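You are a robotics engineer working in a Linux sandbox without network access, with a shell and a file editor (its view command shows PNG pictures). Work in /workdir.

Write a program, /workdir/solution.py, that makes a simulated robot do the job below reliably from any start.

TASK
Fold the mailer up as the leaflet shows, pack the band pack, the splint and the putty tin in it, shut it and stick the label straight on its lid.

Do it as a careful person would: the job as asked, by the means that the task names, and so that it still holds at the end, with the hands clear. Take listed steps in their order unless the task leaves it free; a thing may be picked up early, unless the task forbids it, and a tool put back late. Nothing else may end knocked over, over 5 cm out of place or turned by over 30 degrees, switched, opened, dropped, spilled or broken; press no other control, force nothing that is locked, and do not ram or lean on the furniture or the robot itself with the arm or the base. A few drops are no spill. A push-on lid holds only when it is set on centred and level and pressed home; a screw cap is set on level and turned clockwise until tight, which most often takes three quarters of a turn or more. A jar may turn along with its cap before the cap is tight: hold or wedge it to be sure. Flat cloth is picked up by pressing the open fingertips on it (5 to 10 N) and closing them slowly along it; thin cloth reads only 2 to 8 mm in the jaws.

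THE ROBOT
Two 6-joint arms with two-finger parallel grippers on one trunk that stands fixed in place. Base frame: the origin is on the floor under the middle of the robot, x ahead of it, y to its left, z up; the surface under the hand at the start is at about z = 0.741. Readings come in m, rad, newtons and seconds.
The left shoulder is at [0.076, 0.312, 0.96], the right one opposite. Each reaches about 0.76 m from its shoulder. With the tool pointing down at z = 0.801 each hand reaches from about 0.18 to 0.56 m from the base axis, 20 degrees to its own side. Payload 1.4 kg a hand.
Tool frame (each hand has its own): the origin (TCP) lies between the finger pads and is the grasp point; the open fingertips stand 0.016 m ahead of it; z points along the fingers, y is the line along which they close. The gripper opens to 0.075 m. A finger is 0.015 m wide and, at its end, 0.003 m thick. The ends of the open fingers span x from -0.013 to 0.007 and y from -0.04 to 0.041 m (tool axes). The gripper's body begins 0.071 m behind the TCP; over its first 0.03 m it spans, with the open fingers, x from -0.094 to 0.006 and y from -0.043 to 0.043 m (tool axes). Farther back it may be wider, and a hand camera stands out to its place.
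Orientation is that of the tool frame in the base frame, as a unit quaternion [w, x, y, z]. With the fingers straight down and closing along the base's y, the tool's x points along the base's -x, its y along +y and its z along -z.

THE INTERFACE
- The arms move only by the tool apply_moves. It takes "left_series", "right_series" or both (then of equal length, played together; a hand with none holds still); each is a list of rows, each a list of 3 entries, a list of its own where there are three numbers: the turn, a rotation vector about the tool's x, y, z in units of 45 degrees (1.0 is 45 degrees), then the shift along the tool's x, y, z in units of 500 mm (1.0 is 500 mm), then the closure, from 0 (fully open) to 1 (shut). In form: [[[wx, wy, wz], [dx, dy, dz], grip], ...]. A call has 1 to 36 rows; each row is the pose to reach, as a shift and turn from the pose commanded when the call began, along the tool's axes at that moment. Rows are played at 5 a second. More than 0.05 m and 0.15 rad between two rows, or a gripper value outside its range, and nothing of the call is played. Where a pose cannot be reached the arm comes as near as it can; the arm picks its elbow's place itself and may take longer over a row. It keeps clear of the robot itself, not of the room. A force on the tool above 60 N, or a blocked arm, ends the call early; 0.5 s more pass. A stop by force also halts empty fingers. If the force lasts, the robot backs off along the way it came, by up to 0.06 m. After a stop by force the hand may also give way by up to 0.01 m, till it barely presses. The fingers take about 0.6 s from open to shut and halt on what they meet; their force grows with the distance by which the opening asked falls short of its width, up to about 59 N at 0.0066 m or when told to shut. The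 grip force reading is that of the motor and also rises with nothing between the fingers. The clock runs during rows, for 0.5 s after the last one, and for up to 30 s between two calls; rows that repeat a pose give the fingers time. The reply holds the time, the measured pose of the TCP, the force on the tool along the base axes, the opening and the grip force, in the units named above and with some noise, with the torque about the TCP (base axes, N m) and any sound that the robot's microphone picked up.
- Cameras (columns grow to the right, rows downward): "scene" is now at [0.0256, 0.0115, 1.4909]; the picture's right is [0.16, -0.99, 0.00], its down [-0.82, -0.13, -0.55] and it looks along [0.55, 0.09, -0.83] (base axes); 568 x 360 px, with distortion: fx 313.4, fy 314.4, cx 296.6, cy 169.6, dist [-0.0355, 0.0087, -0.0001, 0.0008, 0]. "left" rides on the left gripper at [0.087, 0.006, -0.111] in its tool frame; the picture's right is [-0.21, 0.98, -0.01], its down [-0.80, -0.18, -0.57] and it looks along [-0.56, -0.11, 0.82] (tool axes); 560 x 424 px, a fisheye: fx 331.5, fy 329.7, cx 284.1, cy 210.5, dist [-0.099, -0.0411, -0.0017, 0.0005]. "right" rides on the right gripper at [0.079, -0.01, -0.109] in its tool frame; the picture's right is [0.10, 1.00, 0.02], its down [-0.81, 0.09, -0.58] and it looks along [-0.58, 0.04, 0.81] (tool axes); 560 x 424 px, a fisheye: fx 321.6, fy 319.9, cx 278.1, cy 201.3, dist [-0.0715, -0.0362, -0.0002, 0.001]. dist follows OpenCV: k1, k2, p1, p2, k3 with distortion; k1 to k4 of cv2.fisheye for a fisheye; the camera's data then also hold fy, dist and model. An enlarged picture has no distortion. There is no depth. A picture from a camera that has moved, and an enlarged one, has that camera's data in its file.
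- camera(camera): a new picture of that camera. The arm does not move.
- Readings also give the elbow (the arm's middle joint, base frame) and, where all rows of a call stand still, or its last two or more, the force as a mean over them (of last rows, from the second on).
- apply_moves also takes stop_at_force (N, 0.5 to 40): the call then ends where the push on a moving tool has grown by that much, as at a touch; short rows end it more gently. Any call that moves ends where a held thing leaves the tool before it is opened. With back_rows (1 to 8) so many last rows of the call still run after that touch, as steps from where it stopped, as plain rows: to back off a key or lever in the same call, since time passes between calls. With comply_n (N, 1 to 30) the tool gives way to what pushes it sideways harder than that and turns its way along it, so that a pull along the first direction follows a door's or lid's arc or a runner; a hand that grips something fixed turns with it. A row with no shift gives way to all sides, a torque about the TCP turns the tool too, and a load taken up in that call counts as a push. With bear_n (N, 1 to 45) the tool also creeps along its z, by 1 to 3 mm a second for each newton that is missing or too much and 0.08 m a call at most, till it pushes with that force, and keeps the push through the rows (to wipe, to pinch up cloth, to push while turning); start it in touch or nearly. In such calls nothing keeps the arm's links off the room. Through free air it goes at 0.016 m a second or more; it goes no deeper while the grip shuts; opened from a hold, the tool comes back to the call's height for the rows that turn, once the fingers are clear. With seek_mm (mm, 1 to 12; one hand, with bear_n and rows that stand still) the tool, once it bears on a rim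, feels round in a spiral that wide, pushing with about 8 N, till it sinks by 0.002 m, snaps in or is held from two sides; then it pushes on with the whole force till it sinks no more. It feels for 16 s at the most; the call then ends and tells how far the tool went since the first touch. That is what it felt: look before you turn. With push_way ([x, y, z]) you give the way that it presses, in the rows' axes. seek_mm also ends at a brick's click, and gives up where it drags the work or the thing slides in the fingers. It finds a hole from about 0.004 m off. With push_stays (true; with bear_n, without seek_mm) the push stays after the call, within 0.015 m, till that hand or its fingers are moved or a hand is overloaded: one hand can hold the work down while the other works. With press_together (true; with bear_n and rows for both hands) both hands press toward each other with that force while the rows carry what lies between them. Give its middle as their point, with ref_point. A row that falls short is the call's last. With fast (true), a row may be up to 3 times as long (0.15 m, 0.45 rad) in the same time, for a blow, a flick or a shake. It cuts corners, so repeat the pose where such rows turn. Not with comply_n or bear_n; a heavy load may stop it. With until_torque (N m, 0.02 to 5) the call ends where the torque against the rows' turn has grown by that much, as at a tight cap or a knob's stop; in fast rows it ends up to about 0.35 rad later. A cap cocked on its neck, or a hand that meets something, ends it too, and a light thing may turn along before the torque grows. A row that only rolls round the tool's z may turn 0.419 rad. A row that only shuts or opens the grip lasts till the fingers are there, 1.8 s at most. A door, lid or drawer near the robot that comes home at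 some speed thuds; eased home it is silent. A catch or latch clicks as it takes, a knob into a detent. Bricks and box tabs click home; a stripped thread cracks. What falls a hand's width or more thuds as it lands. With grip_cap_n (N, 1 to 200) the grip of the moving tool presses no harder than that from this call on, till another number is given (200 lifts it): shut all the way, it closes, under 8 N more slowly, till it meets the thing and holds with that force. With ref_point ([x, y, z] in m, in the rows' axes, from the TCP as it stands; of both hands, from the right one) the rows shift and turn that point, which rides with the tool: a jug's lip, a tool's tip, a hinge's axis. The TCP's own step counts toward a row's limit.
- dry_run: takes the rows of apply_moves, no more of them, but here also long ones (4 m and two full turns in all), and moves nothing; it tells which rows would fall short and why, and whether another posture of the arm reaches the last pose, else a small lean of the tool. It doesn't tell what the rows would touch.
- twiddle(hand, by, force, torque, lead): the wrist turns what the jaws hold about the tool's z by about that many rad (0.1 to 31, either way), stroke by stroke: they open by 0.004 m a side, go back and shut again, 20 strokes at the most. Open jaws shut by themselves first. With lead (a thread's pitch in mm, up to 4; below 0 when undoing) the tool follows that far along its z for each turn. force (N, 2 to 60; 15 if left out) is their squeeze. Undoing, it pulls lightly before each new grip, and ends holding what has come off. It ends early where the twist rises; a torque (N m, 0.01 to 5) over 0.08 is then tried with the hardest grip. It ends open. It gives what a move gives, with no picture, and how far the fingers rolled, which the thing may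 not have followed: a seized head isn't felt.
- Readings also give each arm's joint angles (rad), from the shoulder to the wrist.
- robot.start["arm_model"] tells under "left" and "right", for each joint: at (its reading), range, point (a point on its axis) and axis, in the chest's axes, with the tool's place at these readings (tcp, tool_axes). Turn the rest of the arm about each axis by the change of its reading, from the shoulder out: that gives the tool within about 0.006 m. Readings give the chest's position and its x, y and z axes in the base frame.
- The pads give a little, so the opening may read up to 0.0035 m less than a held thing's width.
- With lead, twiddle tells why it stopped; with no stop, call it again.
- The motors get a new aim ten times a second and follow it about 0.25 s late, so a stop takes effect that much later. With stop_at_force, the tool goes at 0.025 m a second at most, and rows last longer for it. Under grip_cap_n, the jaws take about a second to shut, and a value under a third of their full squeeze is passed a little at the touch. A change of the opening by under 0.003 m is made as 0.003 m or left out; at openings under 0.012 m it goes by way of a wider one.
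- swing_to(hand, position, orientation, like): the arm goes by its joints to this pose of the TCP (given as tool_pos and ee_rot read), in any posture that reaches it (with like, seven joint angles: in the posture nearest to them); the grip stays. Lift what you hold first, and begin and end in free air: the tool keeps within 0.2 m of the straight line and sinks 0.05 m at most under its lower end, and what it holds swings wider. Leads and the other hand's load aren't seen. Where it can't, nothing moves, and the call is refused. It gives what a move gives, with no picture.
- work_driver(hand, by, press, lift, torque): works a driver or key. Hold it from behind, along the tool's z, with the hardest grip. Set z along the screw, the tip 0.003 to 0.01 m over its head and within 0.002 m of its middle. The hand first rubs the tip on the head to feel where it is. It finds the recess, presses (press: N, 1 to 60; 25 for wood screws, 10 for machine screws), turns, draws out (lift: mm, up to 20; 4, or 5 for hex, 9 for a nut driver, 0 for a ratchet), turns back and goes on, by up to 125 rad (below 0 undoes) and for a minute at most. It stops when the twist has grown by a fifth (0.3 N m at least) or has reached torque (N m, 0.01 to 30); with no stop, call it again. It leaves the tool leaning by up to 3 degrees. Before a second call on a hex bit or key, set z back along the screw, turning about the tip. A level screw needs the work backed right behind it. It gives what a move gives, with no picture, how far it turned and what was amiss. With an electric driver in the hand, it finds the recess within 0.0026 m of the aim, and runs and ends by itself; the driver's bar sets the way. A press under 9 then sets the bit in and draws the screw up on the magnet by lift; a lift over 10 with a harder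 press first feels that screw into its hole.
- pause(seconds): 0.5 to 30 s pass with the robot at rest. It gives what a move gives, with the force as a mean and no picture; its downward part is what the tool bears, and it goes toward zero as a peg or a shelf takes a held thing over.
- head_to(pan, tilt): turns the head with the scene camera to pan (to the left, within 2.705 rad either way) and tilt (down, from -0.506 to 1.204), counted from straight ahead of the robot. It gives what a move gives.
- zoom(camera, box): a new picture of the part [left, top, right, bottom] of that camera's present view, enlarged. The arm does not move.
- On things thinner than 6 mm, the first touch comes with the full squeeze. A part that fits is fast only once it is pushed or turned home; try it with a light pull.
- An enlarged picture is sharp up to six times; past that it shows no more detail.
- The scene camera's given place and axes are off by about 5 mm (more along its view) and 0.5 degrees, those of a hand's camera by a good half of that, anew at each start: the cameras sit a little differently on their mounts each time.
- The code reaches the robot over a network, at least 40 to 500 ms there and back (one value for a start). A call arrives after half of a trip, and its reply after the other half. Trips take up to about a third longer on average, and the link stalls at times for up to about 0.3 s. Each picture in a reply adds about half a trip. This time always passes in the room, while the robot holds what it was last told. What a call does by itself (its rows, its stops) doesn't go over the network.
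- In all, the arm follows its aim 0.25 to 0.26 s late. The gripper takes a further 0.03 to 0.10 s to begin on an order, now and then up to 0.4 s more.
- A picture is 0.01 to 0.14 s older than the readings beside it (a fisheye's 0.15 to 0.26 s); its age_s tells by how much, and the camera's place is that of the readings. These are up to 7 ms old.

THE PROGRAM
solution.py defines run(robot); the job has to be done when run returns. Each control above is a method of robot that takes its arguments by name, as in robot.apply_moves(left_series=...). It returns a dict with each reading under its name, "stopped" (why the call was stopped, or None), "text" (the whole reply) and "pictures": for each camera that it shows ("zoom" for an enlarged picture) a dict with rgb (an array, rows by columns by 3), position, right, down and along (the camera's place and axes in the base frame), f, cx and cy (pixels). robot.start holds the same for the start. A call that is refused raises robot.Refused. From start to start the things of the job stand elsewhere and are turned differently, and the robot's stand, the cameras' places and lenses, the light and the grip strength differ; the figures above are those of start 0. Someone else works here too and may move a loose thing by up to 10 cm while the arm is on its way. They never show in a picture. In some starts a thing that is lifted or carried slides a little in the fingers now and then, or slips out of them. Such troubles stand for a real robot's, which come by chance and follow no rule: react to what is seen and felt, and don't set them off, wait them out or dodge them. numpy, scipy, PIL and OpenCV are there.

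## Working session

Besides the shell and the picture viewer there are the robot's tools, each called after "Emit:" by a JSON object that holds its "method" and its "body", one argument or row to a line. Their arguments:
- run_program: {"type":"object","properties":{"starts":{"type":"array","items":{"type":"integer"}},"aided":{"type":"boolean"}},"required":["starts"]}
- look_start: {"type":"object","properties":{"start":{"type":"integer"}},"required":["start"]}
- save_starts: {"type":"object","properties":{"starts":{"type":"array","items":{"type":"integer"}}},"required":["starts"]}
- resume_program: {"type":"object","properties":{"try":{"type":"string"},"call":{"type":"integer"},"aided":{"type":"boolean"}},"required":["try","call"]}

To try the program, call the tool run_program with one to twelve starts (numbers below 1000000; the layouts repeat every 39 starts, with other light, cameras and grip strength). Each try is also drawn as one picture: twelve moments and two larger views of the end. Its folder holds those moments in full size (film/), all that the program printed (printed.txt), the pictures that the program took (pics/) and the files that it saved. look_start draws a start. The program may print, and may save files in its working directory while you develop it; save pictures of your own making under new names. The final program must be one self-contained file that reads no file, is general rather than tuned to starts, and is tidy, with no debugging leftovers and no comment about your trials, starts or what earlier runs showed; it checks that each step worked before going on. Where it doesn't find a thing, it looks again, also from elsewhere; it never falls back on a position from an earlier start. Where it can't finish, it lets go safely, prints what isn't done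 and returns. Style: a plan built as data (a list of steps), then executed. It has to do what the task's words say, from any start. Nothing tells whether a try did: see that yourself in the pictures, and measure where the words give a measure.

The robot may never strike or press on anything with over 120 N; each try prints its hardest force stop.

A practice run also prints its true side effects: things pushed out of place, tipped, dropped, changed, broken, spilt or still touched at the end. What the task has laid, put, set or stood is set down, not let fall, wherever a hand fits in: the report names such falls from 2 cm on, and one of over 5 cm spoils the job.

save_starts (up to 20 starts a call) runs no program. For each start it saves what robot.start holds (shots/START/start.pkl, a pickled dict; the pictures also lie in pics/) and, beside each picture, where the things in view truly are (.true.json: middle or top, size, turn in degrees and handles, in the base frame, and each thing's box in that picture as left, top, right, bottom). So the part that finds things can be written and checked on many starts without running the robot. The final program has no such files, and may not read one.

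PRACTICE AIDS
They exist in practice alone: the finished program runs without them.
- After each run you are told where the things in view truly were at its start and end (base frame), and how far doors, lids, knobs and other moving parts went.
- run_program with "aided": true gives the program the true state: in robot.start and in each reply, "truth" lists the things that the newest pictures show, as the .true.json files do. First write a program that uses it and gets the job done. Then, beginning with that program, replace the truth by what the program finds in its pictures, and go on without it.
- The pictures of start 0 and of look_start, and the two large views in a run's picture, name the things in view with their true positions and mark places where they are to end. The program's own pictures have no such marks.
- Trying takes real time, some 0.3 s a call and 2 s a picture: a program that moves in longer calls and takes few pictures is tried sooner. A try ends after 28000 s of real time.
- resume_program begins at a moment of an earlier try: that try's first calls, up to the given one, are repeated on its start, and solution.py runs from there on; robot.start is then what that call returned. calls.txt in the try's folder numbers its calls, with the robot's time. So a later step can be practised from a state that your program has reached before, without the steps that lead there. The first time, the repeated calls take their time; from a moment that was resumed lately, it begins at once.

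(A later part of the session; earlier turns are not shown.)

```bash
cd /workdir && cat src/work.py src/pack.py
```

```text
# ---------------------------------------------------------------- working on the mailer

BRACE = np.array([0.45, 0.45, 0])
DRAWN_BACK = pose(None, -0.065 * EZ)
PARKED = {hand: pose(axes(-EZ, -EX), (0.27, -0.45 * SIDE[hand], 1.0)) for hand in HANDS}


def box_points(T, size, step=0.02):
    """Points on the sides and top of a box that stands on the origin of T."""
    grid = np.stack(np.meshgrid(*[np.linspace(-0.5, 0.5, 2 + int(s / step)) for s in size]), -1).reshape(-1, 3)
    grid = grid[(np.abs(grid).max(1) == 0.5) & (grid[:, 2] > -0.5)]
    return apply(T, (grid + [0, 0, 0.5]) * size)


@dataclass
class Stroke:
    """Stops with the tool poses chosen for them."""

    hand: str
    stops: list
    poses: np.ndarray

    def __getitem__(self, part):
        return Stroke(self.hand, self.stops[part], self.poses[part])


class Bench:
    """The robot together with what is known of the things on the table."""

    def __init__(self, rig):
        self.rig, self.arms = rig, rig.arms
        self.mailer = None
        self.angles = {name: 0.0 for name in PANELS}
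        self.things = {}
        self.items = {}
        self.label = None
        self.holds = {}
        self.clamps = set()
        self.random = np.random.default_rng(0)

    def room(self, hand, angles=None, without=(), other=None):
        """The room for a hand, with the other arm where it is, or at the given poses and closure."""
        points = [apply(self.mailer, raised_points({**self.angles, **(angles or {})}, without))]
        points += [cloud for name, cloud in self.things.items() if name not in without]
        arm = self.arms[OTHER[hand]]
        return Room(hand, self.mailer[2, 3], np.vstack(points),
                    whole_arm(arm.hand, *(other or ([arm.at, arm.aim], arm.closure))))

    def plan(self, hand, *choices, alone=True):
        """The best of several lists of stops, as a stroke. Alone: the other arm will be out of the way."""
        found, trouble = [], None
        for stops in choices:
            other = (PARKED[OTHER[hand]], 1.0) if alone else None
            try:
                found.append((*plan_stroke(self.mailer, stops, (self.room(hand, stop.angles, stop.without, other)
                                                                for stop in stops)), stops))
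            except Trouble as error:
                trouble = error
        if not found:
            raise trouble
        poses, _, stops = min(found, key=lambda entry: entry[1])
        return Stroke(hand, stops, poses)

    def travel(self, hand, goal, closure=1.0):
        """Takes a hand through free air to a pose."""
        self.let_go(hand)
        arm = self.arms[hand]
        joints = self.room(hand).route(arm.aim, goal, min(closure, arm.closure), self.random)
        if not self.rig.follow(hand, joints, closure):
            raise Trouble(f"the {hand} hand was stopped on its way")

    def begin(self, stroke):
        """Travels to a stroke's first stop and gives the rest of it."""
        self.travel(stroke.hand, stroke.poses[0], stroke.stops[0].closure)
        return stroke[1:]

    def pushed(self, stroke, extra=0.0):
        return [pushing(stroke.hand, T, self.mailer[:3, :3] @ stop.force + extra, stop.at)
                for stop, T in zip(stroke.stops, stroke.poses)]

    def play(self, *strokes, extra=0.0):
        """Plays a stroke, or two together; a hand that holds the mailer braces against the push."""
        paths = {stroke.hand: [(T, stop.closure) for stop, T in zip(stroke.stops, self.pushed(stroke, extra))]
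                 for stroke in strokes}
        stops = strokes[0].stops
        for hand, (T, force) in self.holds.items():
            paths[hand] = [pushing(hand, T, force - self.mailer[:3, :3] @ (BRACE * stop.force)) for stop in stops]
        if not self.rig.move(paths, [stop.speed for stop in stops]):
            raise Trouble("a hand was stopped in its stroke")

    def short_of(self, stroke):
        return apply(stroke.poses[-1], TIP) - apply(self.arms[stroke.hand].at, TIP)

    def settle(self, stroke, most=4.0, repeats=3):
        """At a stroke's last stop, pushes on harder or softer (by so many newtons at most) till the tips are there."""
        way, extra = unit(np.diff(apply(stroke.poses[-2:], TIP), axis=0)[0]), 0.0
        for _ in range(repeats):
            lag = self.short_of(stroke) @ way
            if abs(lag) > MM:
                extra = np.clip(extra + 220 * lag, -most / 2, most)
                self.play(stroke[-1:], extra=extra * way)

    def home_in(self, hand, goal, within=0.8 * MM):
        """In free air, makes up for what the tool falls short of a pose."""
        arm = self.arms[hand]
        for _ in range(3):
            lag = apply(goal, TIP) - apply(arm.at, TIP)
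            if not within < np.linalg.norm(lag) < 0.012:
                break
            self.rig.move({hand: [pose(None, 0.7 * lag) @ arm.aim]})

    def tip(self, hand):
        """Where the fingertips are in the mailer's frame, in mm."""
        return apply(inverse(self.mailer) @ self.arms[hand].at, TIP) / MM

    def holding_pose(self, hand, stop, strokes, press):
        """The best of a stop's poses for a hand that has to leave room for these strokes."""
        stops = [stop for stroke in strokes for stop in stroke.stops]
        poses = np.vstack([[*stroke.poses, *self.pushed(stroke)] for stroke in strokes])
        room = self.room(hand, without=stop.without, other=(poses, min(stop.closure for stop in stops)))
        swept = [raised_points({**self.angles, **passed.angles}, stop.without) for passed in stops]
        room.points = np.vstack([room.points, apply(self.mailer, np.vstack(swept))])
        room.points = room.points[np.unique((room.points / 0.01).round(), axis=0, return_index=True)[1]]
        brace = -BRACE * max((stop.force for stop in stops), key=lambda force: math.hypot(*force[:2]))
        return plan_stroke(self.mailer, [replace(stop, force=brace - press * EZ)], [room])[0][0]

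    def bear_down(self, hand, T, press):
        force = -press * EZ * min(1, 0.165 / gap(T, pushing(hand, T, -press * EZ))[0])
        for force in np.outer((1, 0.8, 0.6), force):
            self.holds[hand] = T, force
            if self.rig.move({hand: [pushing(hand, T, force * share) for share in (0, 0.2, 0.45, 0.7, 1)]},
                             [0.07, 0.1, 0.16, 0.16, 0.16]):
                return
        raise Trouble(f"the {hand} hand cannot hold the mailer down")

    def hold(self, spots, *strokes, press=22, height=3):
        """Pins the mailer down at one of the spots with the shut tips of the hand that these strokes leave free."""
        hand = OTHER[strokes[0].hand]
        like = near(2, (-0.4 * SIDE[hand], 0.2, -1), 60)
        T = self.holding_pose(hand, either([touch((*spot, height), EZ, like) for spot in spots]), strokes, press)
        self.travel(hand, pose(None, 0.02 * EZ) @ T)
        self.bear_down(hand, T, press)

    def clamp(self, grasp, *strokes, press):
        """Holds the mailer by a panel with the hand that these strokes leave free."""
        hand = OTHER[strokes[0].hand]
        T = self.holding_pose(hand, grasp, strokes, press)
        self.travel(hand, T @ DRAWN_BACK, closure_for(44))
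        self.rig.move({hand: [T]})
        self.home_in(hand, T, 2 * MM)
        self.rig.grip(hand, 1)
        self.clamps.add(hand)
        self.bear_down(hand, T, press)

    def let_go(self, hand):
        if hand in self.holds:
            T, force = self.arms[hand].at, self.holds.pop(hand)[1]
            away = [pose(None, 0.025 * EZ) @ T]
            if hand in self.clamps:
                self.clamps.remove(hand)
                away = [(goal, closure_for(44)) for goal in (T, T, T, T @ DRAWN_BACK)]
            self.rig.move({hand: [pushing(hand, T, force * share) for share in (0.7, 0.45, 0.2, 0)] + away}, 0.16)

    def step_back(self):
        """Takes both hands out of the head camera's way."""
        for hand in sorted(HANDS, key=lambda hand: hand in self.holds):
            if gap(self.arms[hand].aim, PARKED[hand])[0] > 0.01:
                self.travel(hand, PARKED[hand])


def on_panel(name, x, y, angles, off=0, **more):
    """A stop with the fingertips on a panel's outside, at a place of the flat blank (mm), or so far off it."""
    place = folded(angles)[name]
    return touch(apply(place, np.array([x, y, -off]) * MM) / MM, -place[:3, 2], angles=angles, **more)


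FINGER_EDGES = np.array([(x, side * (2.5 + 0.37 * back), 16 - back) for back in range(0, 50, 4)
                         for x in (7, -9 - 1.27 * back) for side in (-1, 1)]) * MM


def behind(name, x, y, angles, like, off=0, **more):
    """A stop with shut fingers laid on a panel's outside, their tips over a place of the flat blank (mm)."""
    place, outline = folded(angles)[name], PANELS[name][3]
    costs = like(TURNS)
    turns = place[:3, :3].T @ TURNS[np.isfinite(costs)]
    flat = pose(turns, np.array([x, y, 0]) * MM - turns @ TIP)
    points = apply(flat, FINGER_EDGES)
    over = np.all((points[..., :2] > outline.min(0)[:2]) & (points[..., :2] < outline.max(0)[:2]), -1)
    depth = np.where(over, points[..., 2], 0).max(1)
    flat[:, 2, 3] -= depth + off * MM
    return Stop(place @ flat, costs[np.isfinite(costs)] + ((points[..., 2].max(1) + depth) / 0.03) ** 2, angles, **more)


def astride(name, x, y, angles, bends, ways, **more):
    """A stop with a finger on each face of a panel and the tips at a place of the flat blank (mm).

    bends: what the panel's own crease may be; ways: where the tool may point, in degrees from the blank's x.
    """
    ways = np.asarray(ways, float) * DEG
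    turns = np.array([axes(z, s * np.cross(EZ, z)) for s in (1, -1) for z in rot(np.outer(ways, EZ)) @ EX])
    flat = pose(turns, np.array([x, y, 1.5]) * MM - turns @ TIP)
    poses = np.vstack([folded({**angles, name: bend})[name] @ flat for bend in bends])
    costs = np.repeat(((np.array(bends) - np.mean(bends)) / 40) ** 2, len(flat))
    return Stop(poses, costs, angles, grasps=np.tile(1e3 * np.concatenate([ways, ways + 10]), len(bends)),
                **{"without": (name,), **more})


# ---------------------------------------------------------------- packing

TIN = "putty tin"
GRIP_TILTS = np.arange(-24, 73, 8)


@dataclass
class Item:
    place: np.ndarray  # under its middle, x along its long side
    size: np.ndarray


def gripping(name, places, opening, high=0, **more):
    """A stop with the fingers across a thing's width, for each of some places (mailer's frame) where it may lie."""
    headings = np.arange(0, 360, 15 if name == TIN else 180)
    turns = rot(np.outer(headings, EZ) * DEG)[:, None] @ rot(np.outer(GRIP_TILTS, -EY) * DEG) @ axes(-EZ, -EX)
    poses = (np.reshape(places, (-1, 1, 4, 4)) @ touch((0, 0, 3), EZ, turns=turns.reshape(-1, 3, 3)).poses).reshape(-1, 4, 4)
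    tilts = np.resize(GRIP_TILTS, len(poses))
    return Stop(pose(None, high * MM * EZ) @ poses, ((tilts - 25) / 60) ** 2, closure=closure_for(opening),
                without=(name,), grasps=1e3 * tilts, **more)


def carrying(bench, name, places, spare):
    """Stops that take a thing up, set it down at one of the places and let go by so many mm."""
    item = bench.items[name]
    here, width = inverse(bench.mailer) @ item.place, item.size[1] / MM
    wide, loose = min(75, width + 28), min(75, width + spare)
    return [gripping(name, here, wide, 60), gripping(name, here, wide), gripping(name, here, width, 95),
            gripping(name, places, width, 90), gripping(name, places, width, 24), gripping(name, places, width, speed=0.03),
            gripping(name, places, loose), gripping(name, places, loose, 24, speed=0.04), gripping(name, places, loose, 85)]


def seats(bench, name):
    """Where a thing may lie in the box: the cartons at its ends, clear of the wings, and the tin between them.

    A carton goes in with its outer edge raised, which keeps the thick part of the finger off the side wall.
    """
    others = [(inverse(bench.mailer) @ item.place, item.size[1]) for other, item in bench.items.items()
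              if other != name and is_packed(bench, other)]
    if name == TIN:
        return [level(np.mean([T[0, 3] - math.copysign(width / 2, T[0, 3]) for T, width in others] or [0]), 0, CARD, 0)]
    width = bench.items[name].size[1]
    return [about((s * (0.077 - width), 0, CARD), -s * 14 * DEG * EY) @ level(s * (0.077 - width / 2), 0.005, CARD, math.pi / 2)
            for s in (1, -1) if all(s * T[0, 3] < 0.02 for T, _ in others)]


def is_packed(bench, name):
    x, y, _ = (inverse(bench.mailer) @ bench.items[name].place)[:3, 3]
    return abs(x) < 0.09 and abs(y) < 0.055


def carry(bench, name, choices, spare):
    strokes = []
    for hand in HANDS:
        with contextlib.suppress(Trouble):
            strokes.append(bench.plan(hand, *(carrying(bench, name, places, spare) for places in choices)))
    if not strokes:
        raise Trouble(f"no hand can take the {name} there")
    stroke = min(strokes, key=lambda stroke: gap(stroke.poses[0], PARKED[stroke.hand])[0])
    hand, rig = stroke.hand, bench.rig
    bench.play(bench.begin(stroke)[:1])
    bench.home_in(hand, stroke.poses[1], 1.5 * MM)
    rig.grip(hand, 1, grip_cap_n=10)
    held = Stroke(hand, [replace(stop, closure=1) for stop in stroke.stops], stroke.poses)
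    bench.play(held[2:3])
    del bench.things[name]
    bench.play(bench.begin(held[3:5]))
    bench.home_in(hand, stroke.poses[4])
    drift = pose(None, apply(bench.arms[hand].aim, TIP) - apply(stroke.poses[4], TIP))
    stroke.poses[5:] = drift @ stroke.poses[5:]
    bench.play(held[5:6])
    rig.grip(hand, stroke.stops[6].closure, grip_cap_n=200)
    bench.play(stroke[7:])


def pack(bench, attempt, name):
    carry(bench, name, seats(bench, name), 7)
```

```bash
cd /workdir && cat src/slide.py src/fold.py
```

```text
# ---------------------------------------------------------------- sliding the blank

def slide(bench, goal):
    """Presses on the flat blank with the shut tips of both hands and slides it to a pose."""
    frames, paths = blend(bench.mailer, goal, np.linspace(0, 1, 5)), {}
    for hand in HANDS:
        spot = np.array([SIDE[hand] * 135, 0, 3])
        stop = touch(spot, EZ, near(2, -EZ, 40), force=-8 * EZ)
        stops = [replace(stop, poses=inverse(bench.mailer) @ frame @ stop.poses, grasps=1e3 * np.arange(len(stop.costs)))
                 for frame in frames]
        poses = bench.plan(hand, stops).poses
        bench.travel(hand, pose(None, 0.02 * EZ) @ poses[0])
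        ways = unit(np.gradient(apply(frames, spot * MM), axis=0))
        paths[hand] = ([poses[0], pushing(hand, poses[0], stop.force)]
                       + [pushing(hand, T, stop.force + 3.6 * way) for T, way in zip(poses, ways)]
                       + [pushing(hand, poses[-1], stop.force), poses[-1], pose(None, 0.025 * EZ) @ poses[-1]])
    bench.rig.move(paths, 0.06)
    bench.mailer = goal


# ---------------------------------------------------------------- strokes that fold

LEANS = (42, 30, 18, 8)


def prising(panel, hinge, out, radius, top, push, lift, tilt):
    """Stops that raise a flat flap: a finger lands beside its edge, pushes on it and takes it up by friction."""
    hinge, crease = np.array([*hinge, 0.0]), np.cross(out, EZ)
    tilts = np.tile(np.arange(-42, 43, 7), 2)
    costs = ((tilts - tilt) / (20 if tilt else 40)) ** 2
    # The pad stands almost upright, and its lower corner leads: else it is a ramp that rides over the card.
    turns = (rot(np.outer(np.sign(tilts), EZ) * -6 * DEG) @ rot(-crease * 6 * DEG) @ rot(np.outer(tilts, out) * DEG)
             @ np.repeat([axes(-EZ, crease), axes(-EZ, -crease)], len(tilts) // 2, 0))

    def stop(angle, reach, push=0.0, up=0.0, height=0.0, speed=0.08):
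        return touch(hinge + rot(crease * angle * DEG) @ out * reach + EZ * height, EZ, lambda _: costs,
                     out, turns, closure=0, force=up * EZ - push * rot(crease * 0.7 * angle * DEG) @ out,
                     without=(panel,), speed=speed, grasps=1e3 * np.arange(len(turns)))

    return ([stop(0, radius + 8, height=18), stop(0, radius + 8), stop(0, radius + 8, 0, -4),
             stop(0, radius + 1, 7.5, -4.5, speed=0.035), stop(0, radius + 1, push, -2, speed=0.04),
             stop(0, radius + 1, push, 0, speed=0.02)]
            + [stop(a, radius + 1, push, lift * min(1, a / 12), speed=0.01 + a / 2000) for a in np.linspace(0, top, 6)[1:]]
            + [stop(top - 8, radius + 2, speed=0.15), stop(top - 15, radius + 18)])


def crease_push(panel, angles, radius, length=200):
    """About the force that holds a panel at its angle, at a distance (mm) from a crease of some length."""
    return folded(angles)[panel][:3, 2] * (0.45 + 0.006 * angles[panel]) * length / radius


def shovel_turns(way, spread=(-20, -10, 0, 10, 20), slopes=(27, 33)):
    """Orientations in which the lower finger is a flat wedge that points along a level way."""
    return np.array([axes(heading * math.cos(slope * DEG) - EZ * math.sin(slope * DEG), side * np.cross(heading, EZ))
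                     for heading in rot(np.outer(spread, EZ) * DEG) @ unit(way) for slope in slopes for side in (1, -1)])


def eased(stops):
    """The same stops backwards, with the push fading out."""
    return [replace(stop, force=np.array(stop.force) * share)
            for stop, share in zip(stops[::-1], np.linspace(0.7, 0, len(stops)))]


def back_lifting(hand):
    """Stops that slide the lower of the open fingers under a wing, up to its crease, and lift lid and back wall."""
    s = SIDE[hand]
    more = dict(closure=0, without=("lid", f"{hand} wing"))
    entry = [touch((s * x, 192, z), EZ, near(2, (-s, 0, 0), 50), -EZ, shovel_turns((-s, 0.2, 0)),
                   force=-s * push * EX, speed=0.05, **more)
             for x, z, push in ((162, 22, 0), (158, 1, 0), (120, 1, 0), (101, 1, 1.5))]

    def stop(angle, x=98):
        angles = {"back": angle, "lid": 5 + angle / 20}
        place, across = folded(angles)["lid"], rot(EX * min(angle, 100) * DEG) @ EZ
        return touch(apply(place, np.array([s * x, 192, 0]) * MM) / MM, -place[:3, 2],
                     both(near(2, (-s, 0.1, -0.4), 36), near(1, across, 50, True)), -across,
                     angles=angles, force=crease_push("back", angles, 130), **more)

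    lift = [stop(angle) for angle in (10, 22, 36, 52, 70, 88, 104, 122)]
    return entry + lift + eased([stop(54, 170)] + lift[3:-1])


def back_pressing(hand, now, over):
    """Stops that bend the standing back wall far over with shut fingers, so that it springs back upright."""
    def stop(angle, off=0):
        angles = {"back": angle, "lid": 2}
        x, y = np.interp(angle, (55, 100), (80, 25)), np.interp(angle, (45, 100), (185, 134))
        return behind("lid", SIDE[hand] * x, y, angles, near(2, (-SIDE[hand], 0, -1), 75), off, speed=0.05,
                      force=crease_push("back", angles, y - 62) * np.clip((angle - now) / 50, 0, 1))

    way = [stop(now, 25)] + [stop(angle) for angle in np.linspace(now, over, 6)]
    return way + eased([stop(88, 25)] + [stop(angle) for angle in np.linspace(88, over, 5)[:-1]])


def leaning(out, lean, skews=(-12, 0, 12)):
    """Orientations whose fingers close across a crease and lean outward from it, with their costs."""
    crease, tilts = np.cross(out, EZ), np.tile(np.arange(-56, 57, 8), 2)
    turns = (rot(-crease * lean * DEG) @ rot(np.outer(tilts, out) * DEG)
             @ np.repeat([axes(-EZ, crease), axes(-EZ, -crease)], len(tilts) // 2, 0))
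    return (np.vstack([rot(EZ * skew * DEG) @ turns for skew in skews]),
            np.concatenate([(tilts / 45) ** 2 + abs(skew) / 30 for skew in skews]))


def rearing(panel, edge, out, way, back, lean, length):
    """Stops that put a leaning finger under the raised edge of a panel and take it through a list of creases.

    back: the creases on the way back, as the card follows the finger. length: of the crease, in mm.
    """
    crease, (turns, costs) = np.cross(out, EZ), leaning(out, lean)
    costs += ((42 - lean) / 45) ** 2

    def stop(angles, off=0.0, high=0.0):
        place, slope = folded(angles)[panel], sum(angles.values())
        point = apply(place, np.array([*edge, 0]) * MM) / MM - 17 * rot(crease * max(slope, 90 - lean) * DEG) @ out
        point = np.maximum(point, (-np.inf, -np.inf, 1)) + off * out + high * EZ
        rise = min(90 - slope, lean + 12) * DEG
        size = (0.45 + 0.006 * max(angles.values())) * length / np.interp(slope + lean, (70, 90), (40, 46))
        size *= np.clip((slope - sum(way[0].values())) / 20, 0, 1) / math.sin(slope * DEG + rise)
        return touch(point, EZ if slope < 40 else -place[:3, 2], lambda _: costs, out, turns, angles=angles,
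                     force=size * (EZ * math.sin(rise) - out * math.cos(rise)), without=tuple(angles), speed=0.05,
                     closure=closure_for(np.interp(slope, (60, 120), (75, 40))))

    return ([stop(way[0], 22, 20), stop(way[0], 14)] + [stop(angles) for angles in way]
            + eased([stop(back[-1], 20, 5)] + [stop(angles) for angles in back[::-1]]))


def front_turning(x, now, over, lean):
    way, back = np.linspace(now, over, 9), np.linspace(over, 88, 5)[1:]
    return rearing("front", (x, -124.5), -EY, *([{"front": a} for a in part] for part in (way, back)), lean, 200)


def ear_turning(ear, angles, over):
    """Stops that swing an ear far into the box with shut fingers."""
    hand, wall, _ = ear.split()
    now = angles[ear]

    def stop(angle, off=0):
        then = {**angles, ear: angle}
        y = np.interp(angle, (0, 70, 130), (73, 79, 71)) * (1 if wall == "back" else -1)
        return behind(ear, SIDE[hand] * 146, y, then, near(2, (-SIDE[hand], 0.2, -1.2), 60),
                      off, force=crease_push(ear, then, 46, 57) * np.clip((angle - now) / 50, 0, 1), speed=0.05)

    way = [stop(now, 16)] + [stop(angle) for angle in np.linspace(now, over, 7)]
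    return way + eased([stop(75, 20)] + [stop(angle) for angle in np.linspace(75, over, 5)[:-1]])


def ear_pressing(ear, angles):
    """Stops that set shut fingertips across an ear's top edge and draw it down to the floor: its wall stands upright."""
    hand, wall, _ = ear.split()
    turns = TURNS[(np.abs(TURNS[:, 0, 0]) > 0.75) & (np.abs(TURNS[:, 2, 0]) < 0.2) & (TURNS[:, 2, 2] < -0.5)]

    def stop(angle, high=0.0, press=0.0):
        place = folded({**angles, wall: angle})[ear]
        point = apply(place, np.array([SIDE[hand] * 125, 120 if wall == "back" else -120, 1.5]) * MM) / MM
        return touch(point + high * EZ, EZ, both(near(2, -EZ, 70), near(0, EX, 45, True)), None, turns, angles={wall: angle}, force=-press * EZ,
                     without=(ear,), speed=0.04, grasps=1e3 * np.arange(len(turns)))

    now = angles[wall]
    return [stop(now, 22), stop(now, 0, 2), stop(now, 0, 6), stop(92, 0, 8), stop(88, 3), stop(86, 25)]


def side_panels(hand):
    return tuple(f"{hand} {name}" for name in ("outer", "top", "inner", "front ear", "back ear"))


def side_angles(hand, outer, rolled):
    """The creases of a side wall whose inner part is rolled so far."""
    top = np.interp(rolled, (0, 68, 117, 180), (0, 54, 78, 90))
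    return dict(zip(side_panels(hand), (outer, top, rolled - top)))


def side_rolling(hand, y, angles):
    """Stops that roll the inner wall over with one finger, while the other bears up the outer wall."""
    s, outer, inner = SIDE[hand], f"{hand} outer", f"{hand} inner"
    now = np.array([angles[outer], angles[f"{hand} top"] + angles[inner]])

    def stop(raised, rolled, off=0):
        then = side_angles(hand, raised, rolled)
        places = folded(then)
        high, radius = np.interp(rolled, (90, 170), (46, 27)), np.interp(raised + rolled, (120, 200, 260), (20, 34, 38))
        point = apply(places[inner], np.array([s * (173.1 + radius), y, -off]) * MM) / MM
        span = point - apply(places[outer], np.array([s * (103.2 + high), y, 0]) * MM) / MM
        turns, costs = leaning(s * EX, min(50, math.atan2(span[2], -s * span[0]) / DEG), (0,))
        share = np.clip((raised - now[0]) / (88 - now[0]), 0, 1)
        return touch(point, -places[inner][:3, 2], lambda _: costs, -s * EX, turns, angles=then, speed=0.03,
                     closure=closure_for(min(46, np.linalg.norm(span)) + off), without=side_panels(hand),
                     force=share * np.array([-2.4 * s, 0, -np.interp(raised + rolled, (150, 200, 270), (0, 3, 1.5))]))

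    upright = 86, max(now[1], 98)
    way = [*np.linspace(now, upright, 4), *np.linspace(upright, (88, 152), 4)[1:]]
    return [stop(*now, 20)] + [stop(*pair) for pair in way]


def side_seating(hand, stations):
    """Stops with the jaws astride the rolled wall: the inner finger pushes it outward and the palm presses its ridge."""
    s, turns = SIDE[hand], axes((0.04 * SIDE[hand], 0.71, -0.7), (0.03 * SIDE[hand], -1, -1))[None]
    return [touch((s * x, y, z), -s * EX, None, -s * EX, turns, angles=side_angles(hand, 90, 180), speed=0.05,
                  closure=closure_for(opening), without=side_panels(hand), force=(s * push, 0.15 * press, -press),
                  at=PALM if press > 5 else TIP) for x, y, z, opening, push, press in stations]


def side_raising(hand, angles, lean):
    outer, rolled = angles[f"{hand} outer"], angles[f"{hand} top"] + angles[f"{hand} inner"]
    way = [(outer, rolled), *np.linspace((outer + 10, rolled + 10), (86, rolled + 25), 5), (88, 70)]
    back = np.linspace((88, 60), (46, 36), 4)
    return rearing(f"{hand} inner", (SIDE[hand] * 233.7, 0), SIDE[hand] * EX,
                   *([side_angles(hand, *pair) for pair in part] for part in (way, back)), lean, 70)


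# ---------------------------------------------------------------- steps that fold

def prise(bench, hand, panel, hinge, out, radius, top, lift, spots, attempt, tilt=0):
    stroke = bench.plan(hand, prising(panel, hinge, out, radius, top, min(6 + 2 * lift + 1.5 * attempt, 16), lift, tilt))
    bench.hold(spots, stroke, press=25)
    for _ in range(2):
        bench.play(bench.begin(stroke)[:-2])
        caught = np.linalg.norm(bench.short_of(stroke[:-2])) < 0.024
        if caught:
            bench.settle(stroke[:-2], 3, 2)
            bench.rig.wait(3)
        bench.play(stroke[-2:])
        if caught:
            return


def bend_over(bench, stroke, dwell=8):
    """Plays a stroke, staying a while before its last five stops, so that the crease takes the bend."""
    bench.play(stroke[:-5])
    bench.settle(stroke[:-5])
    bench.rig.wait(dwell)
    bench.play(stroke[-5:])
    bench.angles.update(stroke.stops[-1].angles)


def raise_back(bench, attempt):
    hand, angles = "left", bench.angles
    s = SIDE[hand]
    if angles["back"] > 40:
        stroke = bench.plan(hand, back_pressing(hand, angles["back"], 149))
        bench.hold([(-s * 120, -15), (-s * 135, -15)], stroke)
        bend_over(bench, bench.begin(stroke))
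    elif angles[f"{hand} wing"] > 8:
        stroke = bench.plan(hand, back_lifting(hand))
        bench.hold([(-s * 55, 0), (-s * 72, 5), (-s * 120, 0)], stroke, press=25)
        bend_over(bench, bench.begin(stroke), 5)
    else:
        prise(bench, hand, f"{hand} wing", (s * 92.2, 192), s * EX, 53.5, 35, 2.7, [(-s * 45, 195), (-s * 45, 175)], attempt)


def raise_front(bench, attempt):
    hand, now = "left", bench.angles["front"]
    s = SIDE[hand]
    if now > 8:
        stroke = bench.plan(hand, *(front_turning(s * 32, now, 149, lean) for lean in LEANS))
        bench.hold([(-s * x, 25) for x in (20, 40, 60, 120)], stroke)
        bend_over(bench, bench.begin(stroke))
    else:
        prise(bench, hand, "front", (-s * 26, -61.5), -EY, 63, 45, 4.2, [(-s * x, 10) for x in (56, 64, 72, 82)], attempt, -s * 42)


def fold_ear(bench, attempt, ear):
    hand = ear.split()[0]
    stroke = bench.plan(hand, ear_turning(ear, bench.angles, 142))
    bench.hold([(-SIDE[hand] * x, 0) for x in (30, 55, 75)], stroke, press=14)
    bend_over(bench, bench.begin(stroke), 5)


def raise_side(bench, attempt, hand):
    s, angles = SIDE[hand], bench.angles
    spots = [(-s * x, 0) for x in (25, 45)]
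    if angles[f"{hand} top"] + angles[f"{hand} inner"] > 8:
        stroke = bench.plan(hand, *(side_raising(hand, angles, lean) for lean in LEANS))
        bench.hold(spots, stroke, press=18)
        bend_over(bench, bench.begin(stroke), 5)
    else:
        prise(bench, hand, f"{hand} inner", (s * 170, 0), s * EX, 63.7, 52, 2.4, spots, attempt)


def roll_side(bench, attempt, hand, presses=()):
    """Rolls the inner wall into the box and presses on its ridge with these forces, till its tabs click."""
    way_in = side_seating(hand, [(86, 30, 30, 34, 3.5, 2), (95, 33, 22, 20, 4, 2), (95, 33, 17, 15, 5, 6)])
    way_out = side_seating(hand, [(95, 33, 19, 18, 1, 0), (82, 30, 30, 44, 0, 0), (78, 24, 100, 70, 0, 0)])
    if not presses:
        way_in, way_out = way_in[:1], way_out[1:]
    stroke = bench.plan(hand, side_rolling(hand, 24, bench.angles) + way_in + way_out)
    bench.hold([(-SIDE[hand] * x, y) for x in (25, 45, 10) for y in (0, 25)], stroke, press=18)
    bench.play(bench.begin(stroke)[:-len(way_out)])
    bench.rig.heard = ""
    with contextlib.suppress(Trouble):
        for stop in side_seating(hand, [(95, 33, 17, wide, 6, press) for press in presses for wide in (11, 14.5)]):
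            if "click" not in bench.rig.heard:
                bench.play(Stroke(hand, [stop], bench.mailer @ stop.poses))
    bench.play(stroke[-len(way_out):])
    bench.angles.update(side_angles(hand, *((90, 180) if "click" in bench.rig.heard else (52, 105))))


def stand_walls(bench, attempt):
    for wall in ("front", "back"):
        if bench.angles[wall] < 85:
            stroke = bench.plan("right", ear_pressing(f"right {wall} ear", bench.angles))
            bench.play(bench.begin(stroke)[:-2])
            bench.rig.wait(3)
            bench.play(stroke[-2:])
            bench.angles[wall] = 86


def lock_side(bench, attempt, hand):
    if min(bench.angles["front"], bench.angles["back"]) < 84.5 and attempt % 2 == 0:
        stand_walls(bench, attempt)
    else:
        roll_side(bench, attempt, hand, (12, 18, 23, 28, 10, 22, 32, 40))
```

```bash
cd /workdir && cat src/shut.py src/label.py exp/dev.py exp/e50.py exp/lab.py; cat exp/e19.py
```

```text
# ---------------------------------------------------------------- shutting the lid

def flap_spot(hand, flap, radius):
    """A place of the flat blank (mm) on a flap of the lid, so far from its crease."""
    return (SIDE[hand] * 20, 244 + radius) if flap == "tuck" else (SIDE[hand] * (92.2 + radius), 186)


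def flap_bending(hand, flap, angles):
    """Stops that take a flap of the standing lid by its faces and bend it forward."""
    s, now = SIDE[hand], angles[flap]
    over, press = (82, 5) if flap == "tuck" else (100, 2)
    rest = 0.62 * (over - 12)
    skews = np.arange(20, 71, 10)

    def stop(angle, opening=0, back=0):
        grasp = astride(flap, *flap_spot(hand, flap, 20), {**angles, flap: angle}, [angle], 270 - s * skews,
                        closure=closure_for(opening), force=(0, 0, 0 if opening else -press), speed=0.08)
        return replace(grasp, poses=grasp.poses @ pose(None, -back * MM * EZ), costs=np.tile((skews / 30 - 1.6) ** 2, 2))

    return ([stop(now, 40, 65), stop(now, 40), stop(now)] + [stop(angle) for angle in np.linspace(now, over, 6)[1:]]
            + [stop(0.78 * over), stop(rest), stop(rest, 40), stop(rest, 40, 5), stop(rest, 40, 65)])


def flap_nipping(hand, flap, angles):
    """Stops that roll a bent flap over with one finger and nip it flat against the lid."""
    lid, now = folded(angles)["lid"][:3, :3], angles[flap]
    inward, out = lid[:, 2], lid @ np.cross(EZ, PANELS[flap][2])

    def stop(angle, off=0):
        then = {**angles, flap: angle}
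        place = folded(then)[flap]
        point = apply(place, np.array([*flap_spot(hand, flap, 38), 0]) * MM) / MM + off * out
        opening = 38 * math.sin(max(angle, 90) * DEG) + np.interp(angle, (110, 135, 170), (16, 7, 2))
        like = both(near(2, -out, 70), near(1, inward, np.interp(angle, (90, 150), (30, 17)), True))
        push = np.interp(angle, (now, now + 40, 130, 170), (0, 1, 0.8, 0)) * (5 if flap == "tuck" else 3.2)
        return touch(point, -place[:3, 2], like, inward, angles=then, closure=closure_for(opening), speed=0.04,
                     without=(flap, "lid"), force=-push * out)

    way = [stop(now, 22)] + [stop(angle) for angle in np.linspace(now, 172, 7)]
    return way + eased([stop(95, 30)] + [stop(angle) for angle in (95, 115, 135, 155)])


def work_flaps(bench, *strokes):
    strokes = [bench.begin(stroke) for stroke in strokes]
    for part, dwell in ((slice(2), 0.5), (slice(2, -5), 6), (slice(-5, -2), 0.5)):
        bench.play(*(stroke[part] for stroke in strokes))
        bench.rig.wait(dwell)
    bench.play(*(stroke[-2:] for stroke in strokes))
    for stroke in strokes:
        flap = stroke.stops[-1].without[0]
        bench.angles[flap] = stroke.stops[-1].angles[flap]


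def bend_wings(bench, attempt):
    """Bends both wings at once: their twists on the box then cancel."""
    work_flaps(bench, *(bench.plan(hand, flap_bending(hand, f"{hand} wing", bench.angles)) for hand in HANDS))


def fold_tuck(bench, attempt):
    stops = flap_nipping if bench.angles["tuck"] > 30 else flap_bending
    work_flaps(bench, bench.plan("left", stops("left", "tuck", bench.angles)))


def fold_wing(bench, attempt, hand):
    s, angles = SIDE[hand], bench.angles
    stroke = bench.plan(hand, flap_nipping(hand, f"{hand} wing", angles))
    grasps = [astride("front", -s * x, -96, angles, [angles["front"]], 90 - s * np.arange(0, 41, 10)) for x in (0, 20, 40)]
    bench.clamp(either(grasps), stroke, press=18)
    work_flaps(bench, stroke)


def lid_lowering(hand, angles):
    """Stops that lower the lid by its fold: one finger pushes the lid, the other guides the tuck behind the front wall."""
    x, flaps = SIDE[hand] * 25, ("lid", "tuck", "front", "left wing", "right wing")

    def stop(angle, wider=0, guide=0.0, press=0.0, high=0):
        then, lean = {**angles, "lid": angle}, np.interp(angle, (0, 70, 90), (-12, 38, 15))
        place, slant = folded(then)["lid"], min(angle - lean, 34) * DEG
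        opening = 26 / math.cos(slant)
        point = apply(place, np.array([x, 231 - opening * math.sin(slant), 0]) * MM) / MM
        turns, costs = leaning(-EY, lean, (0,))
        return touch(point + high * (EZ - 0.25 * place[:3, 2]), -place[:3, 2], lambda _: costs, EY, turns, angles=then,
                     closure=closure_for(opening + wider), force=place[:3, :3] @ (0, -guide, press), without=flaps, speed=0.05)

    return ([stop(angles["lid"], 12, high=40), stop(angles["lid"], 12, high=14)]
            + [stop(angle, 0, 3.5, 2 * bool(k)) for k, angle in enumerate(np.linspace(angles["lid"], 73, 7))]
            + [stop(75, 30, 0, 3), stop(84, 30, 0, 5), stop(90, 30, 0, 10), stop(90, 30), stop(90, 30, high=40)])


def shut_lid(bench, attempt):
    stroke = bench.plan("left", lid_lowering("left", bench.angles))
    bench.play(bench.begin(stroke)[:-2])
    bench.rig.wait(3)
    bench.play(stroke[-2:])
    bench.angles["lid"] = 90


# ---------------------------------------------------------------- the label
# Its frame: origin in its middle, x along its long side, y from the edge that overhangs the feeder to the far one.

LABEL = np.array([110, 92])
LABEL_SEAT = pose(None, np.array([13, 0, 65]) * MM)


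def corner_grasp(frame, point, slope, roll=0, opening=0, back=0, **more):
    """A stop with the fingers on both faces of the label's near right corner, which is at a point (mm) of a frame."""
    skews = np.arange(-45, 61, 15)
    turns = rot(-EX * slope * DEG) @ rot(EY * roll * DEG) @ np.array(
        [axes(z, s * np.cross(EZ, z)) for s in (1, -1) for z in rot(np.outer(skews, EZ) * DEG) @ EY])
    poses = frame @ pose(turns, np.array(point) * MM - turns @ TIP) @ pose(None, -back * MM * EZ)
    return Stop(poses, np.tile((skews / 30) ** 2, 2), closure=closure_for(opening), without=("feeder", "lid"),
                grasps=1e3 * np.arange(len(turns)), **more)


def label_peeling(frame):
    """Stops that take the label's overhanging corner and peel it off the feeder, its outer edge first."""
    return ([corner_grasp(frame, (42, -34, 0), 6, 0, *jaws) for jaws in ((30, 45), (30, 0), (0, 0))]
            + [corner_grasp(frame, (42, -33, high), 20, roll, force=pull * EZ, speed=0.02)
               for high, roll, pull in ((6, 0, 2.5), (8, -6, 4), (10, -12, 4))]
            + [corner_grasp(frame, (42, -30, high), 20, roll) for high, roll in ((60, -8), (100, 0))])


def label_laying():
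    """Stops that lay the hanging label on the lid, its far edge first, and draw the fingers out from under it."""
    return [corner_grasp(LABEL_SEAT, *station, speed=0.03) for station in (
        ((42, -11, 85), 32, 16), ((42, -11, 57), 32, 16), ((42, -23, 42), 32, 10), ((42, -29, 27), 32, 5),
        ((42, -32, 11), 32, 0), ((42, -28, 17), 32, 0, 14), ((62, -48, 29), 32, 0, 14))]


def label_pressing():
    """Stops that press the label on, spot by spot, with the shut fingertips."""
    spots = [(x, y) for row, y in enumerate((29, 0, -25)) for x in (-31, 0, 33)[::1 if row % 2 else -1]]
    return [touch(LABEL_SEAT[:3, 3] / MM + (x, y, high), EZ, near(2, (-0.3, 0.2, -1), 35), force=-press * EZ,
                  without=("lid",)) for x, y in spots for high, press in ((16, 0), (1, 0), (0, 7), (0, 7), (16, 0))]


def stick_label(bench, attempt):
    """The left hand keeps the lid down, which the glue would else draw open."""
    peeling = label_peeling(inverse(bench.mailer) @ bench.label)
    stroke = bench.plan("right", peeling + label_laying())
    laying, pressing = stroke[len(peeling):], bench.plan("right", label_pressing())
    bench.play(bench.begin(stroke)[:1])
    bench.home_in("right", stroke.poses[1])
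    bench.rig.grip("right", 1)
    bench.play(stroke[3:len(peeling)])
    bench.hold([(-74, y) for y in (-20, 0)], laying, pressing, press=6, height=66)
    bench.play(laying[:1])
    bench.home_in("right", laying.poses[0])
    bench.play(laying[1:-2])
    bench.rig.wait(2)
    bench.play(laying[-2:-1])
    bench.play(laying[-1:])
    bench.play(bench.begin(pressing))

# ---- development helpers
import time
np.set_printoptions(formatter={'float':lambda v:'%.0f'%v},linewidth=200)
_LOG=open('log.txt','w')
def log(*a):
    print(*a,file=_LOG);_LOG.flush()
TRUE_NAMES={'front wall':'front','back wall':'back','lid':'lid','tuck flap':'tuck'};SHORT={'front':'F','back':'B','lid':'lid','tuck':'tuck'}
for _s in HANDS:
    for _n,_m,_k in (('front ear','front ear','fe'),('back ear','back ear','be'),('outer wall','outer','o'),('wall top','top','t'),('inner wall','inner','i'),('lid wing','wing','w')):
        TRUE_NAMES[f'{_s} {_n}']=f'{_s} {_m}';SHORT[f'{_s} {_m}']=_s[0].upper()+_k
TRUTH={};TRUE_ANGLES={}
def take_truth(r):
    for t in r.get('truth',[]):
        TRUTH[t['name']]=t
        if 'now' in t and t['name'][7:] in TRUE_NAMES: TRUE_ANGLES[TRUE_NAMES[t['name'][7:]]]=t['now']
KNOWN=('stops so far','time_s','chest','head pan','left joints','right joints')+tuple(h+'_'+k for h in HANDS for k in ('tool','ee','contact','moment','opening','grip','joint','elbow','mean'))
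_note=Rig.note
def _noted(self,r):
    c=TRUTH.get('mailer');take_truth(r);d=TRUTH.get('mailer')
    if c and (math.dist(c['centre'],d['centre'])>.004 or abs(c['yaw']-d['yaw'])>2):
        import traceback;log('   MOVED',f"[{r['time_s']:.0f}s]",np.subtract(d['centre'],c['centre'])*1000,d['yaw']-c['yaw'],[f.name for f in traceback.extract_stack()[-7:-1] if f.name[0]!='_'])
    e=' ; '.join(l for l in r['text'].replace(r['stopped'] or '@','').split('\n') if l and not l.startswith(KNOWN))
    if e or r['stopped']: log('   >>',f"[{r['time_s']:.0f}s]",r['stopped'] or '',e[:260])
    return _note(self,r)
Rig.note=_noted
DIG=[0]
def tstr(r):
    if 'mailer' not in TRUTH: return ''
    t=TRUTH['mailer'];fresh={TRUE_NAMES.get(u['name'][7:]) for u in r.get('truth',[])}
    return f"M{[int(round(v*1000)) for v in t['centre']]} {t['yaw']:.0f} t{t['tilt']} | "+' '.join(sorted(f"{SHORT[n]}{'=' if n in fresh else '~'}{a:.{DIG[0]}f}" for n,a in TRUE_ANGLES.items() if abs(a)>2.5))
def true_mailer():
    m=TRUTH['mailer'];z=m['centre'][2]-0.0015
    P,Q=[np.zeros(2)],[m['centre'][:2]];F=folded(TRUE_ANGLES)
    return level(*m['centre'][:2],(m['centre'][2]+sum(m['foot_top_z']))/3-0.0015,m['yaw']*DEG)
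def sync(b):
    b.mailer=true_mailer();b.angles.update(TRUE_ANGLES)
    for n in ('band pack','splint','putty tin'):
        if n in TRUTH: t=TRUTH[n];b.items[n]=Item(level(*t['centre'][:2],t['foot_top_z'][0],t['yaw']*DEG),np.array(t['size']));b.things[n]=box_points(b.items[n].place,t['size'])
    if 'label' in TRUTH: t=TRUTH['label'];b.label=level(*t['centre'],t['yaw']*DEG)
    if 'label' in TRUTH and 'feeder' not in b.things:
        t=TRUTH['label'];b.things['feeder']=box_points(level(*t['centre'][:2],b.mailer[2,3],t['yaw']*DEG)@pose(None,[0,0.025,0]),(0.12,0.145,0.078))
def state(b,tag,*hands):
    rig=b.rig;s=f"[{rig.reply['time_s']:.0f}s] {tag}: ";Mi=inverse(b.mailer)
    for h in hands:
        a=rig.arms[h];A=Mi@a.at;C=Mi@a.aim
        s+=f"{h[0]} tip{apply(A,TIP)*1000} F{Mi[:3,:3]@a.force} o{a.opening*1000:.0f} "
    log(s,tstr(rig.reply))
def show(b,poses):
    Mi=inverse(b.mailer)
    log('   plan',' '.join('z%s x%s'%tuple(''.join('%+d'%round(v*9) for v in (Mi@T)[:3,k]) for k in (2,0))+';' for T in poses))
def stored_bench(robot,known='',st=12):
    LONG={v:k for k,v in SHORT.items()}
    for w in known.replace('~','=').split(): TRUE_ANGLES[LONG[w.split('=')[0]]]=float(w.split('=')[1])
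    take_truth(robot.start)
    if st is None:
        c=TRUTH['mailer']['centre'];st=min({0:(.407,-.007),12:(.45,.119),25:(.447,.078)}.items(),key=lambda kv:math.hypot(kv[1][0]-c[0],kv[1][1]-c[1]))[0]
    if 'left' not in robot.start['pictures'] or 'scene' not in robot.start['pictures']:
        r=robot.pause(seconds=0.5)
        for h in ('left','right','scene'): p=robot.camera(camera=h);take_truth(p);r['pictures'].update(p['pictures'])
        robot.start=r
    rig=Rig(robot)
    for h in HANDS:
        e,m=STORED[f'{st} {h}'];rig.arms[h].errors=np.array(e);rig.arms[h].mount=np.array(m)
        u,_,v=np.linalg.svd(rig.arms[h].mount[:3,:3]);rig.arms[h].mount[:3,:3]=u@v
    rig.sc=View(robot.start['pictures']['scene'])
    b=Bench(rig);sync(b);return b
def shot(b,p=(0,0,30),w=110):
    rig=b.rig;u=rig.sc.project(apply(b.mailer,np.array(p)*MM));u=np.clip(u,[w+1,w*.63+1],[567-w,359-w*.63])
    r=rig.robot.zoom(camera='scene',box=[int(u[0]-w),int(u[1]-w*.63),int(u[0]+w),int(u[1]+w*.63)]);take_truth(r);return r
FAKE=False
def peek(b,h,p,w=50):
    if FAKE: return
    a=b.arms[h];v=View(b.rig.robot.start['pictures'][h]);u=v.project(apply(b.mailer,np.array(p)*MM),a.at@a.camera_mount())
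    u=np.clip(u,[w+1,w*.63+1],[559-w,423-w*.63])
    take_truth(b.rig.robot.zoom(camera=h,box=[int(u[0]-w),int(u[1]-w*.63),int(u[0]+w),int(u[1]+w*.63)]))

_hold=Bench.hold
def _held(self,spots,*a,**k):
    _hold(self,spots,*a,**k);h=OTHER[a[0].hand];A=self.arms[h]
    state(self,f"held z{(inverse(self.mailer)@A.at)[:3,2]*9}",h)
Bench.hold=_held
_play=Bench.play
VERB=[0];SHOTS=[0]
def _played(self,*sts,**k):
    n=len(sts[0].stops);step=VERB[0] or n
    for i in range(0,n,step):
        ps=[st[i:i+step] for st in sts];_play(self,*ps,**k)
        if SHOTS[0] and not k: self.rig.reply['truth']=shot(self).get('truth',[])
        if VERB[0] or not k and n!=5 and n!=2: state(self,f"  {i+len(ps[0].stops)}/{n} lag"+''.join(f"{self.mailer[:3,:3].T@self.short_of(p)*1000}" for p in ps)+(' x%.1f'%np.linalg.norm(k['extra']) if k else ''),*[p.hand for p in ps])
Bench.play=_played
_plan=Bench.plan
def _planned(self,*a,**k):
    t=time.process_time();s=_plan(self,*a,**k);show(self,s.poses[::2]);return s
Bench.plan=_planned
def look(b,tag='',**fake):
    b.step_back();TRUE_ANGLES.update({k:v for k,v in b.angles.items() if k!='floor'});log(f'LOOK {tag} [{b.rig.reply["time_s"]:.0f}s]',tstr(shot(b,(0,20,40),125)))
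    if FAKE: b.angles.update({k.replace('_',' '):v for k,v in fake.items()})
    else: sync(b)
_wait=Rig.wait
def _waited(self,*a):
    _wait(self,*a)
    if VERB[0]: log('  waited',[round(a.opening*1000,1) for a in self.arms.values()],tstr(self.reply))
Rig.wait=_waited

def guarded(f):
    def run(robot):
        try: f(robot)
        except Trouble as e:
            import traceback;log('Trouble',e,[x.name for x in traceback.extract_tb(e.__traceback__)][1:])
    return run
def why(b,hand,stop,alone=False):
    r=b.room(hand,stop.angles,stop.without,(PARKED[OTHER[hand]],1.) if alone else None);T=b.mailer@stop.poses;ok=solve_arm(hand,T)[1]>.04
    log('why: reach',ok.sum(),'of',len(ok));T=T[ok]
    if not len(T): return
    g=r.clearance(T,stop.closure,True);F=folded({**b.angles,**stop.angles})
    for k in np.argsort(-g)[:3]:
        parts={n:apply(b.mailer@F[n],PANEL_POINTS[n]) for n in PANELS if n not in stop.without};parts={n:p[p[:,2]>b.mailer[2,3]+.005] for n,p in parts.items()};parts.update(b.things)
        far=whole_arm(OTHER[hand],PARKED[OTHER[hand]],1.)
        base=Room(hand,r.table,np.zeros((0,3)),far).clearance(T[k:k+1],stop.closure,True)[0]
        gs={n:Room(hand,-1,p,far).clearance(T[k:k+1],stop.closure,True)[0] for n,p in parts.items() if len(p)}
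        log('  why z',(inverse(b.mailer)@T[k])[:3,2]*9,'x',(inverse(b.mailer)@T[k])[:3,0]*9,'table/trunk %.0f other %.0f'%(base*1e3,r.from_robot(T[k:k+1],stop.closure)[0]*1e3),{n:round(v*1e3) for n,v in gs.items() if v<.006})
_plan2=Bench.plan
def _why_planned(self,hand,*choices,**k):
    try: return _plan2(self,hand,*choices,**k)
    except Trouble as e:
        m=re.search(r'stop (\d+)',str(e))
        if m and WHY[0]: why(self,hand,choices[-1][int(m[1])],k.get('alone',True))
        raise
WHY=[1]
Bench.plan=_why_planned

def eye(b,h,target,way,dist=0.2,w=60):
    "takes a hand's camera to look at a mailer point (mm) along a way"
    m=b.arms[h].camera_mount();along=TURNS@m[:3,2];c=np.arccos(np.clip(along@unit(way),-1,1));k=c<0.5
    place=np.array(target)*MM-unit(way)*dist-TURNS[k]@m[:3,3]
    st=b.plan(h,[Stop(pose(TURNS[k],place),(c[k]/.3)**2)]);b.begin(st);b.rig.wait();peek(b,h,target,w)
TRAY='B=89 F=89 Lbe=89.5 Lfe=89.5 Rbe=89.5 Rfe=89.5 Li=98.4 Lo=89.6 Lt=81 Ri=100 Ro=89.7 Rt=79 '
_clamp=Bench.clamp
def _clamped(self,g,*a,**k):
    _clamp(self,g,*a,**k);h=OTHER[a[0].hand];A=self.arms[h]
    state(self,f"clamped z{(inverse(self.mailer)@A.at)[:3,2]*9}",h)
Bench.clamp=_clamped
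_route=Room.route
def _routed(self,start,goal,closure,random):
    try: return _route(self,start,goal,closure,random)
    except Trouble:
        E=np.array([start,goal]);log('why route: gaps',self.clearance(E,closure)*1e3,'robot',self.from_robot(E,closure)*1e3,'room',solve_arm(self.hand,E)[1]*100,'at',E[:,:3,3]*1e3,closure);raise
Room.route=_routed
def items(b):
    log('   items',' '.join(f"{n[:4]}{apply(inverse(true_mailer()),TRUTH[n]['centre'])*1e3} {TRUTH[n]['yaw']-TRUTH['mailer']['yaw']:.0f} t{TRUTH[n]['tilt']}" for n in b.items))
@guarded
def run(robot):
    b=stored_bench(robot,TRAY+'Lw=17');WHY[0]=0
    for n in ('band pack','splint','putty tin'):
        try: pack(b,0,n)
        except Trouble as e: log('Trouble',e)
        if FAKE: b.items[n].place=b.mailer@seats(b,n)[0]
        look(b,n);items(b)
def lab(tag):
    t=TRUTH['label'];f=TRUTH.get('label feeder',{});log('      label',tag,t['centre'],t['yaw'],t['tilt'],t['foot_top_z'],'feeder',f.get('centre'),f.get('tilt'))
def lstop(frame,p,slope,opening=0,back=0,skews=(-15,0,15),speed=.03):
    turns = np.array([rot(-EX * slope * DEG) @ axes(z, s * np.cross(EZ, z)) for s in (1,-1) for z in rot(np.outer(skews, EZ) * DEG) @ EY])
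    poses = frame @ pose(turns, np.array(p) * MM - turns @ TIP) @ pose(None, -back * MM * EZ)
    return Stop(poses, np.tile((np.array(skews) / 30) ** 2, 2), closure=closure_for(opening), without=("feeder",),speed=speed, grasps=1e3 * np.arange(len(turns)))
def shut_bench(robot):
    TRUTH['mailer']=dict(centre=[.411,.040,.736],yaw=-90,tilt=0,foot_top_z=[.734,.737])
    return stored_bench(robot,TRAY+'Lw=102 Rw=101 tuck=98 lid=90')
tstr=lambda r:''
def run(robot):
    b=stored_bench(robot);A=b.angles
    if A['front']<3 and b.mailer[0,3]>.4:
        for _ in range(2): slide(b,level(.38,.04,b.mailer[2,3],-90*DEG));look(b,'slid') if not FAKE else b.step_back()
    for f in (dict(front=15),dict(front=88),{}):
        if A['front']<75: raise_front(b,0);look(b,'front',**f)
    for f in (dict(left_wing=15),dict(back=64),dict(back=88)):
        if A['back']<75 and A['front']>70: raise_back(b,0);look(b,'back',**f)
    VERB[0]=3
    for e in ('left back ear','left front ear','right back ear','right front ear'):
        if A[e]<60 and A['front']>70 and A['back']>70: fold_ear(b,0,e);look(b,e,**{e:80})
```

```bash
cd /workdir && sh b.sh e50 && ls runs | tail -13
```

```text
097_start12
098_start12
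098_start25
099_start0
099_start12
100_start0
100_start12
101_start0
101_start12
102_start12
103_start12
104_start12
105_start12
```

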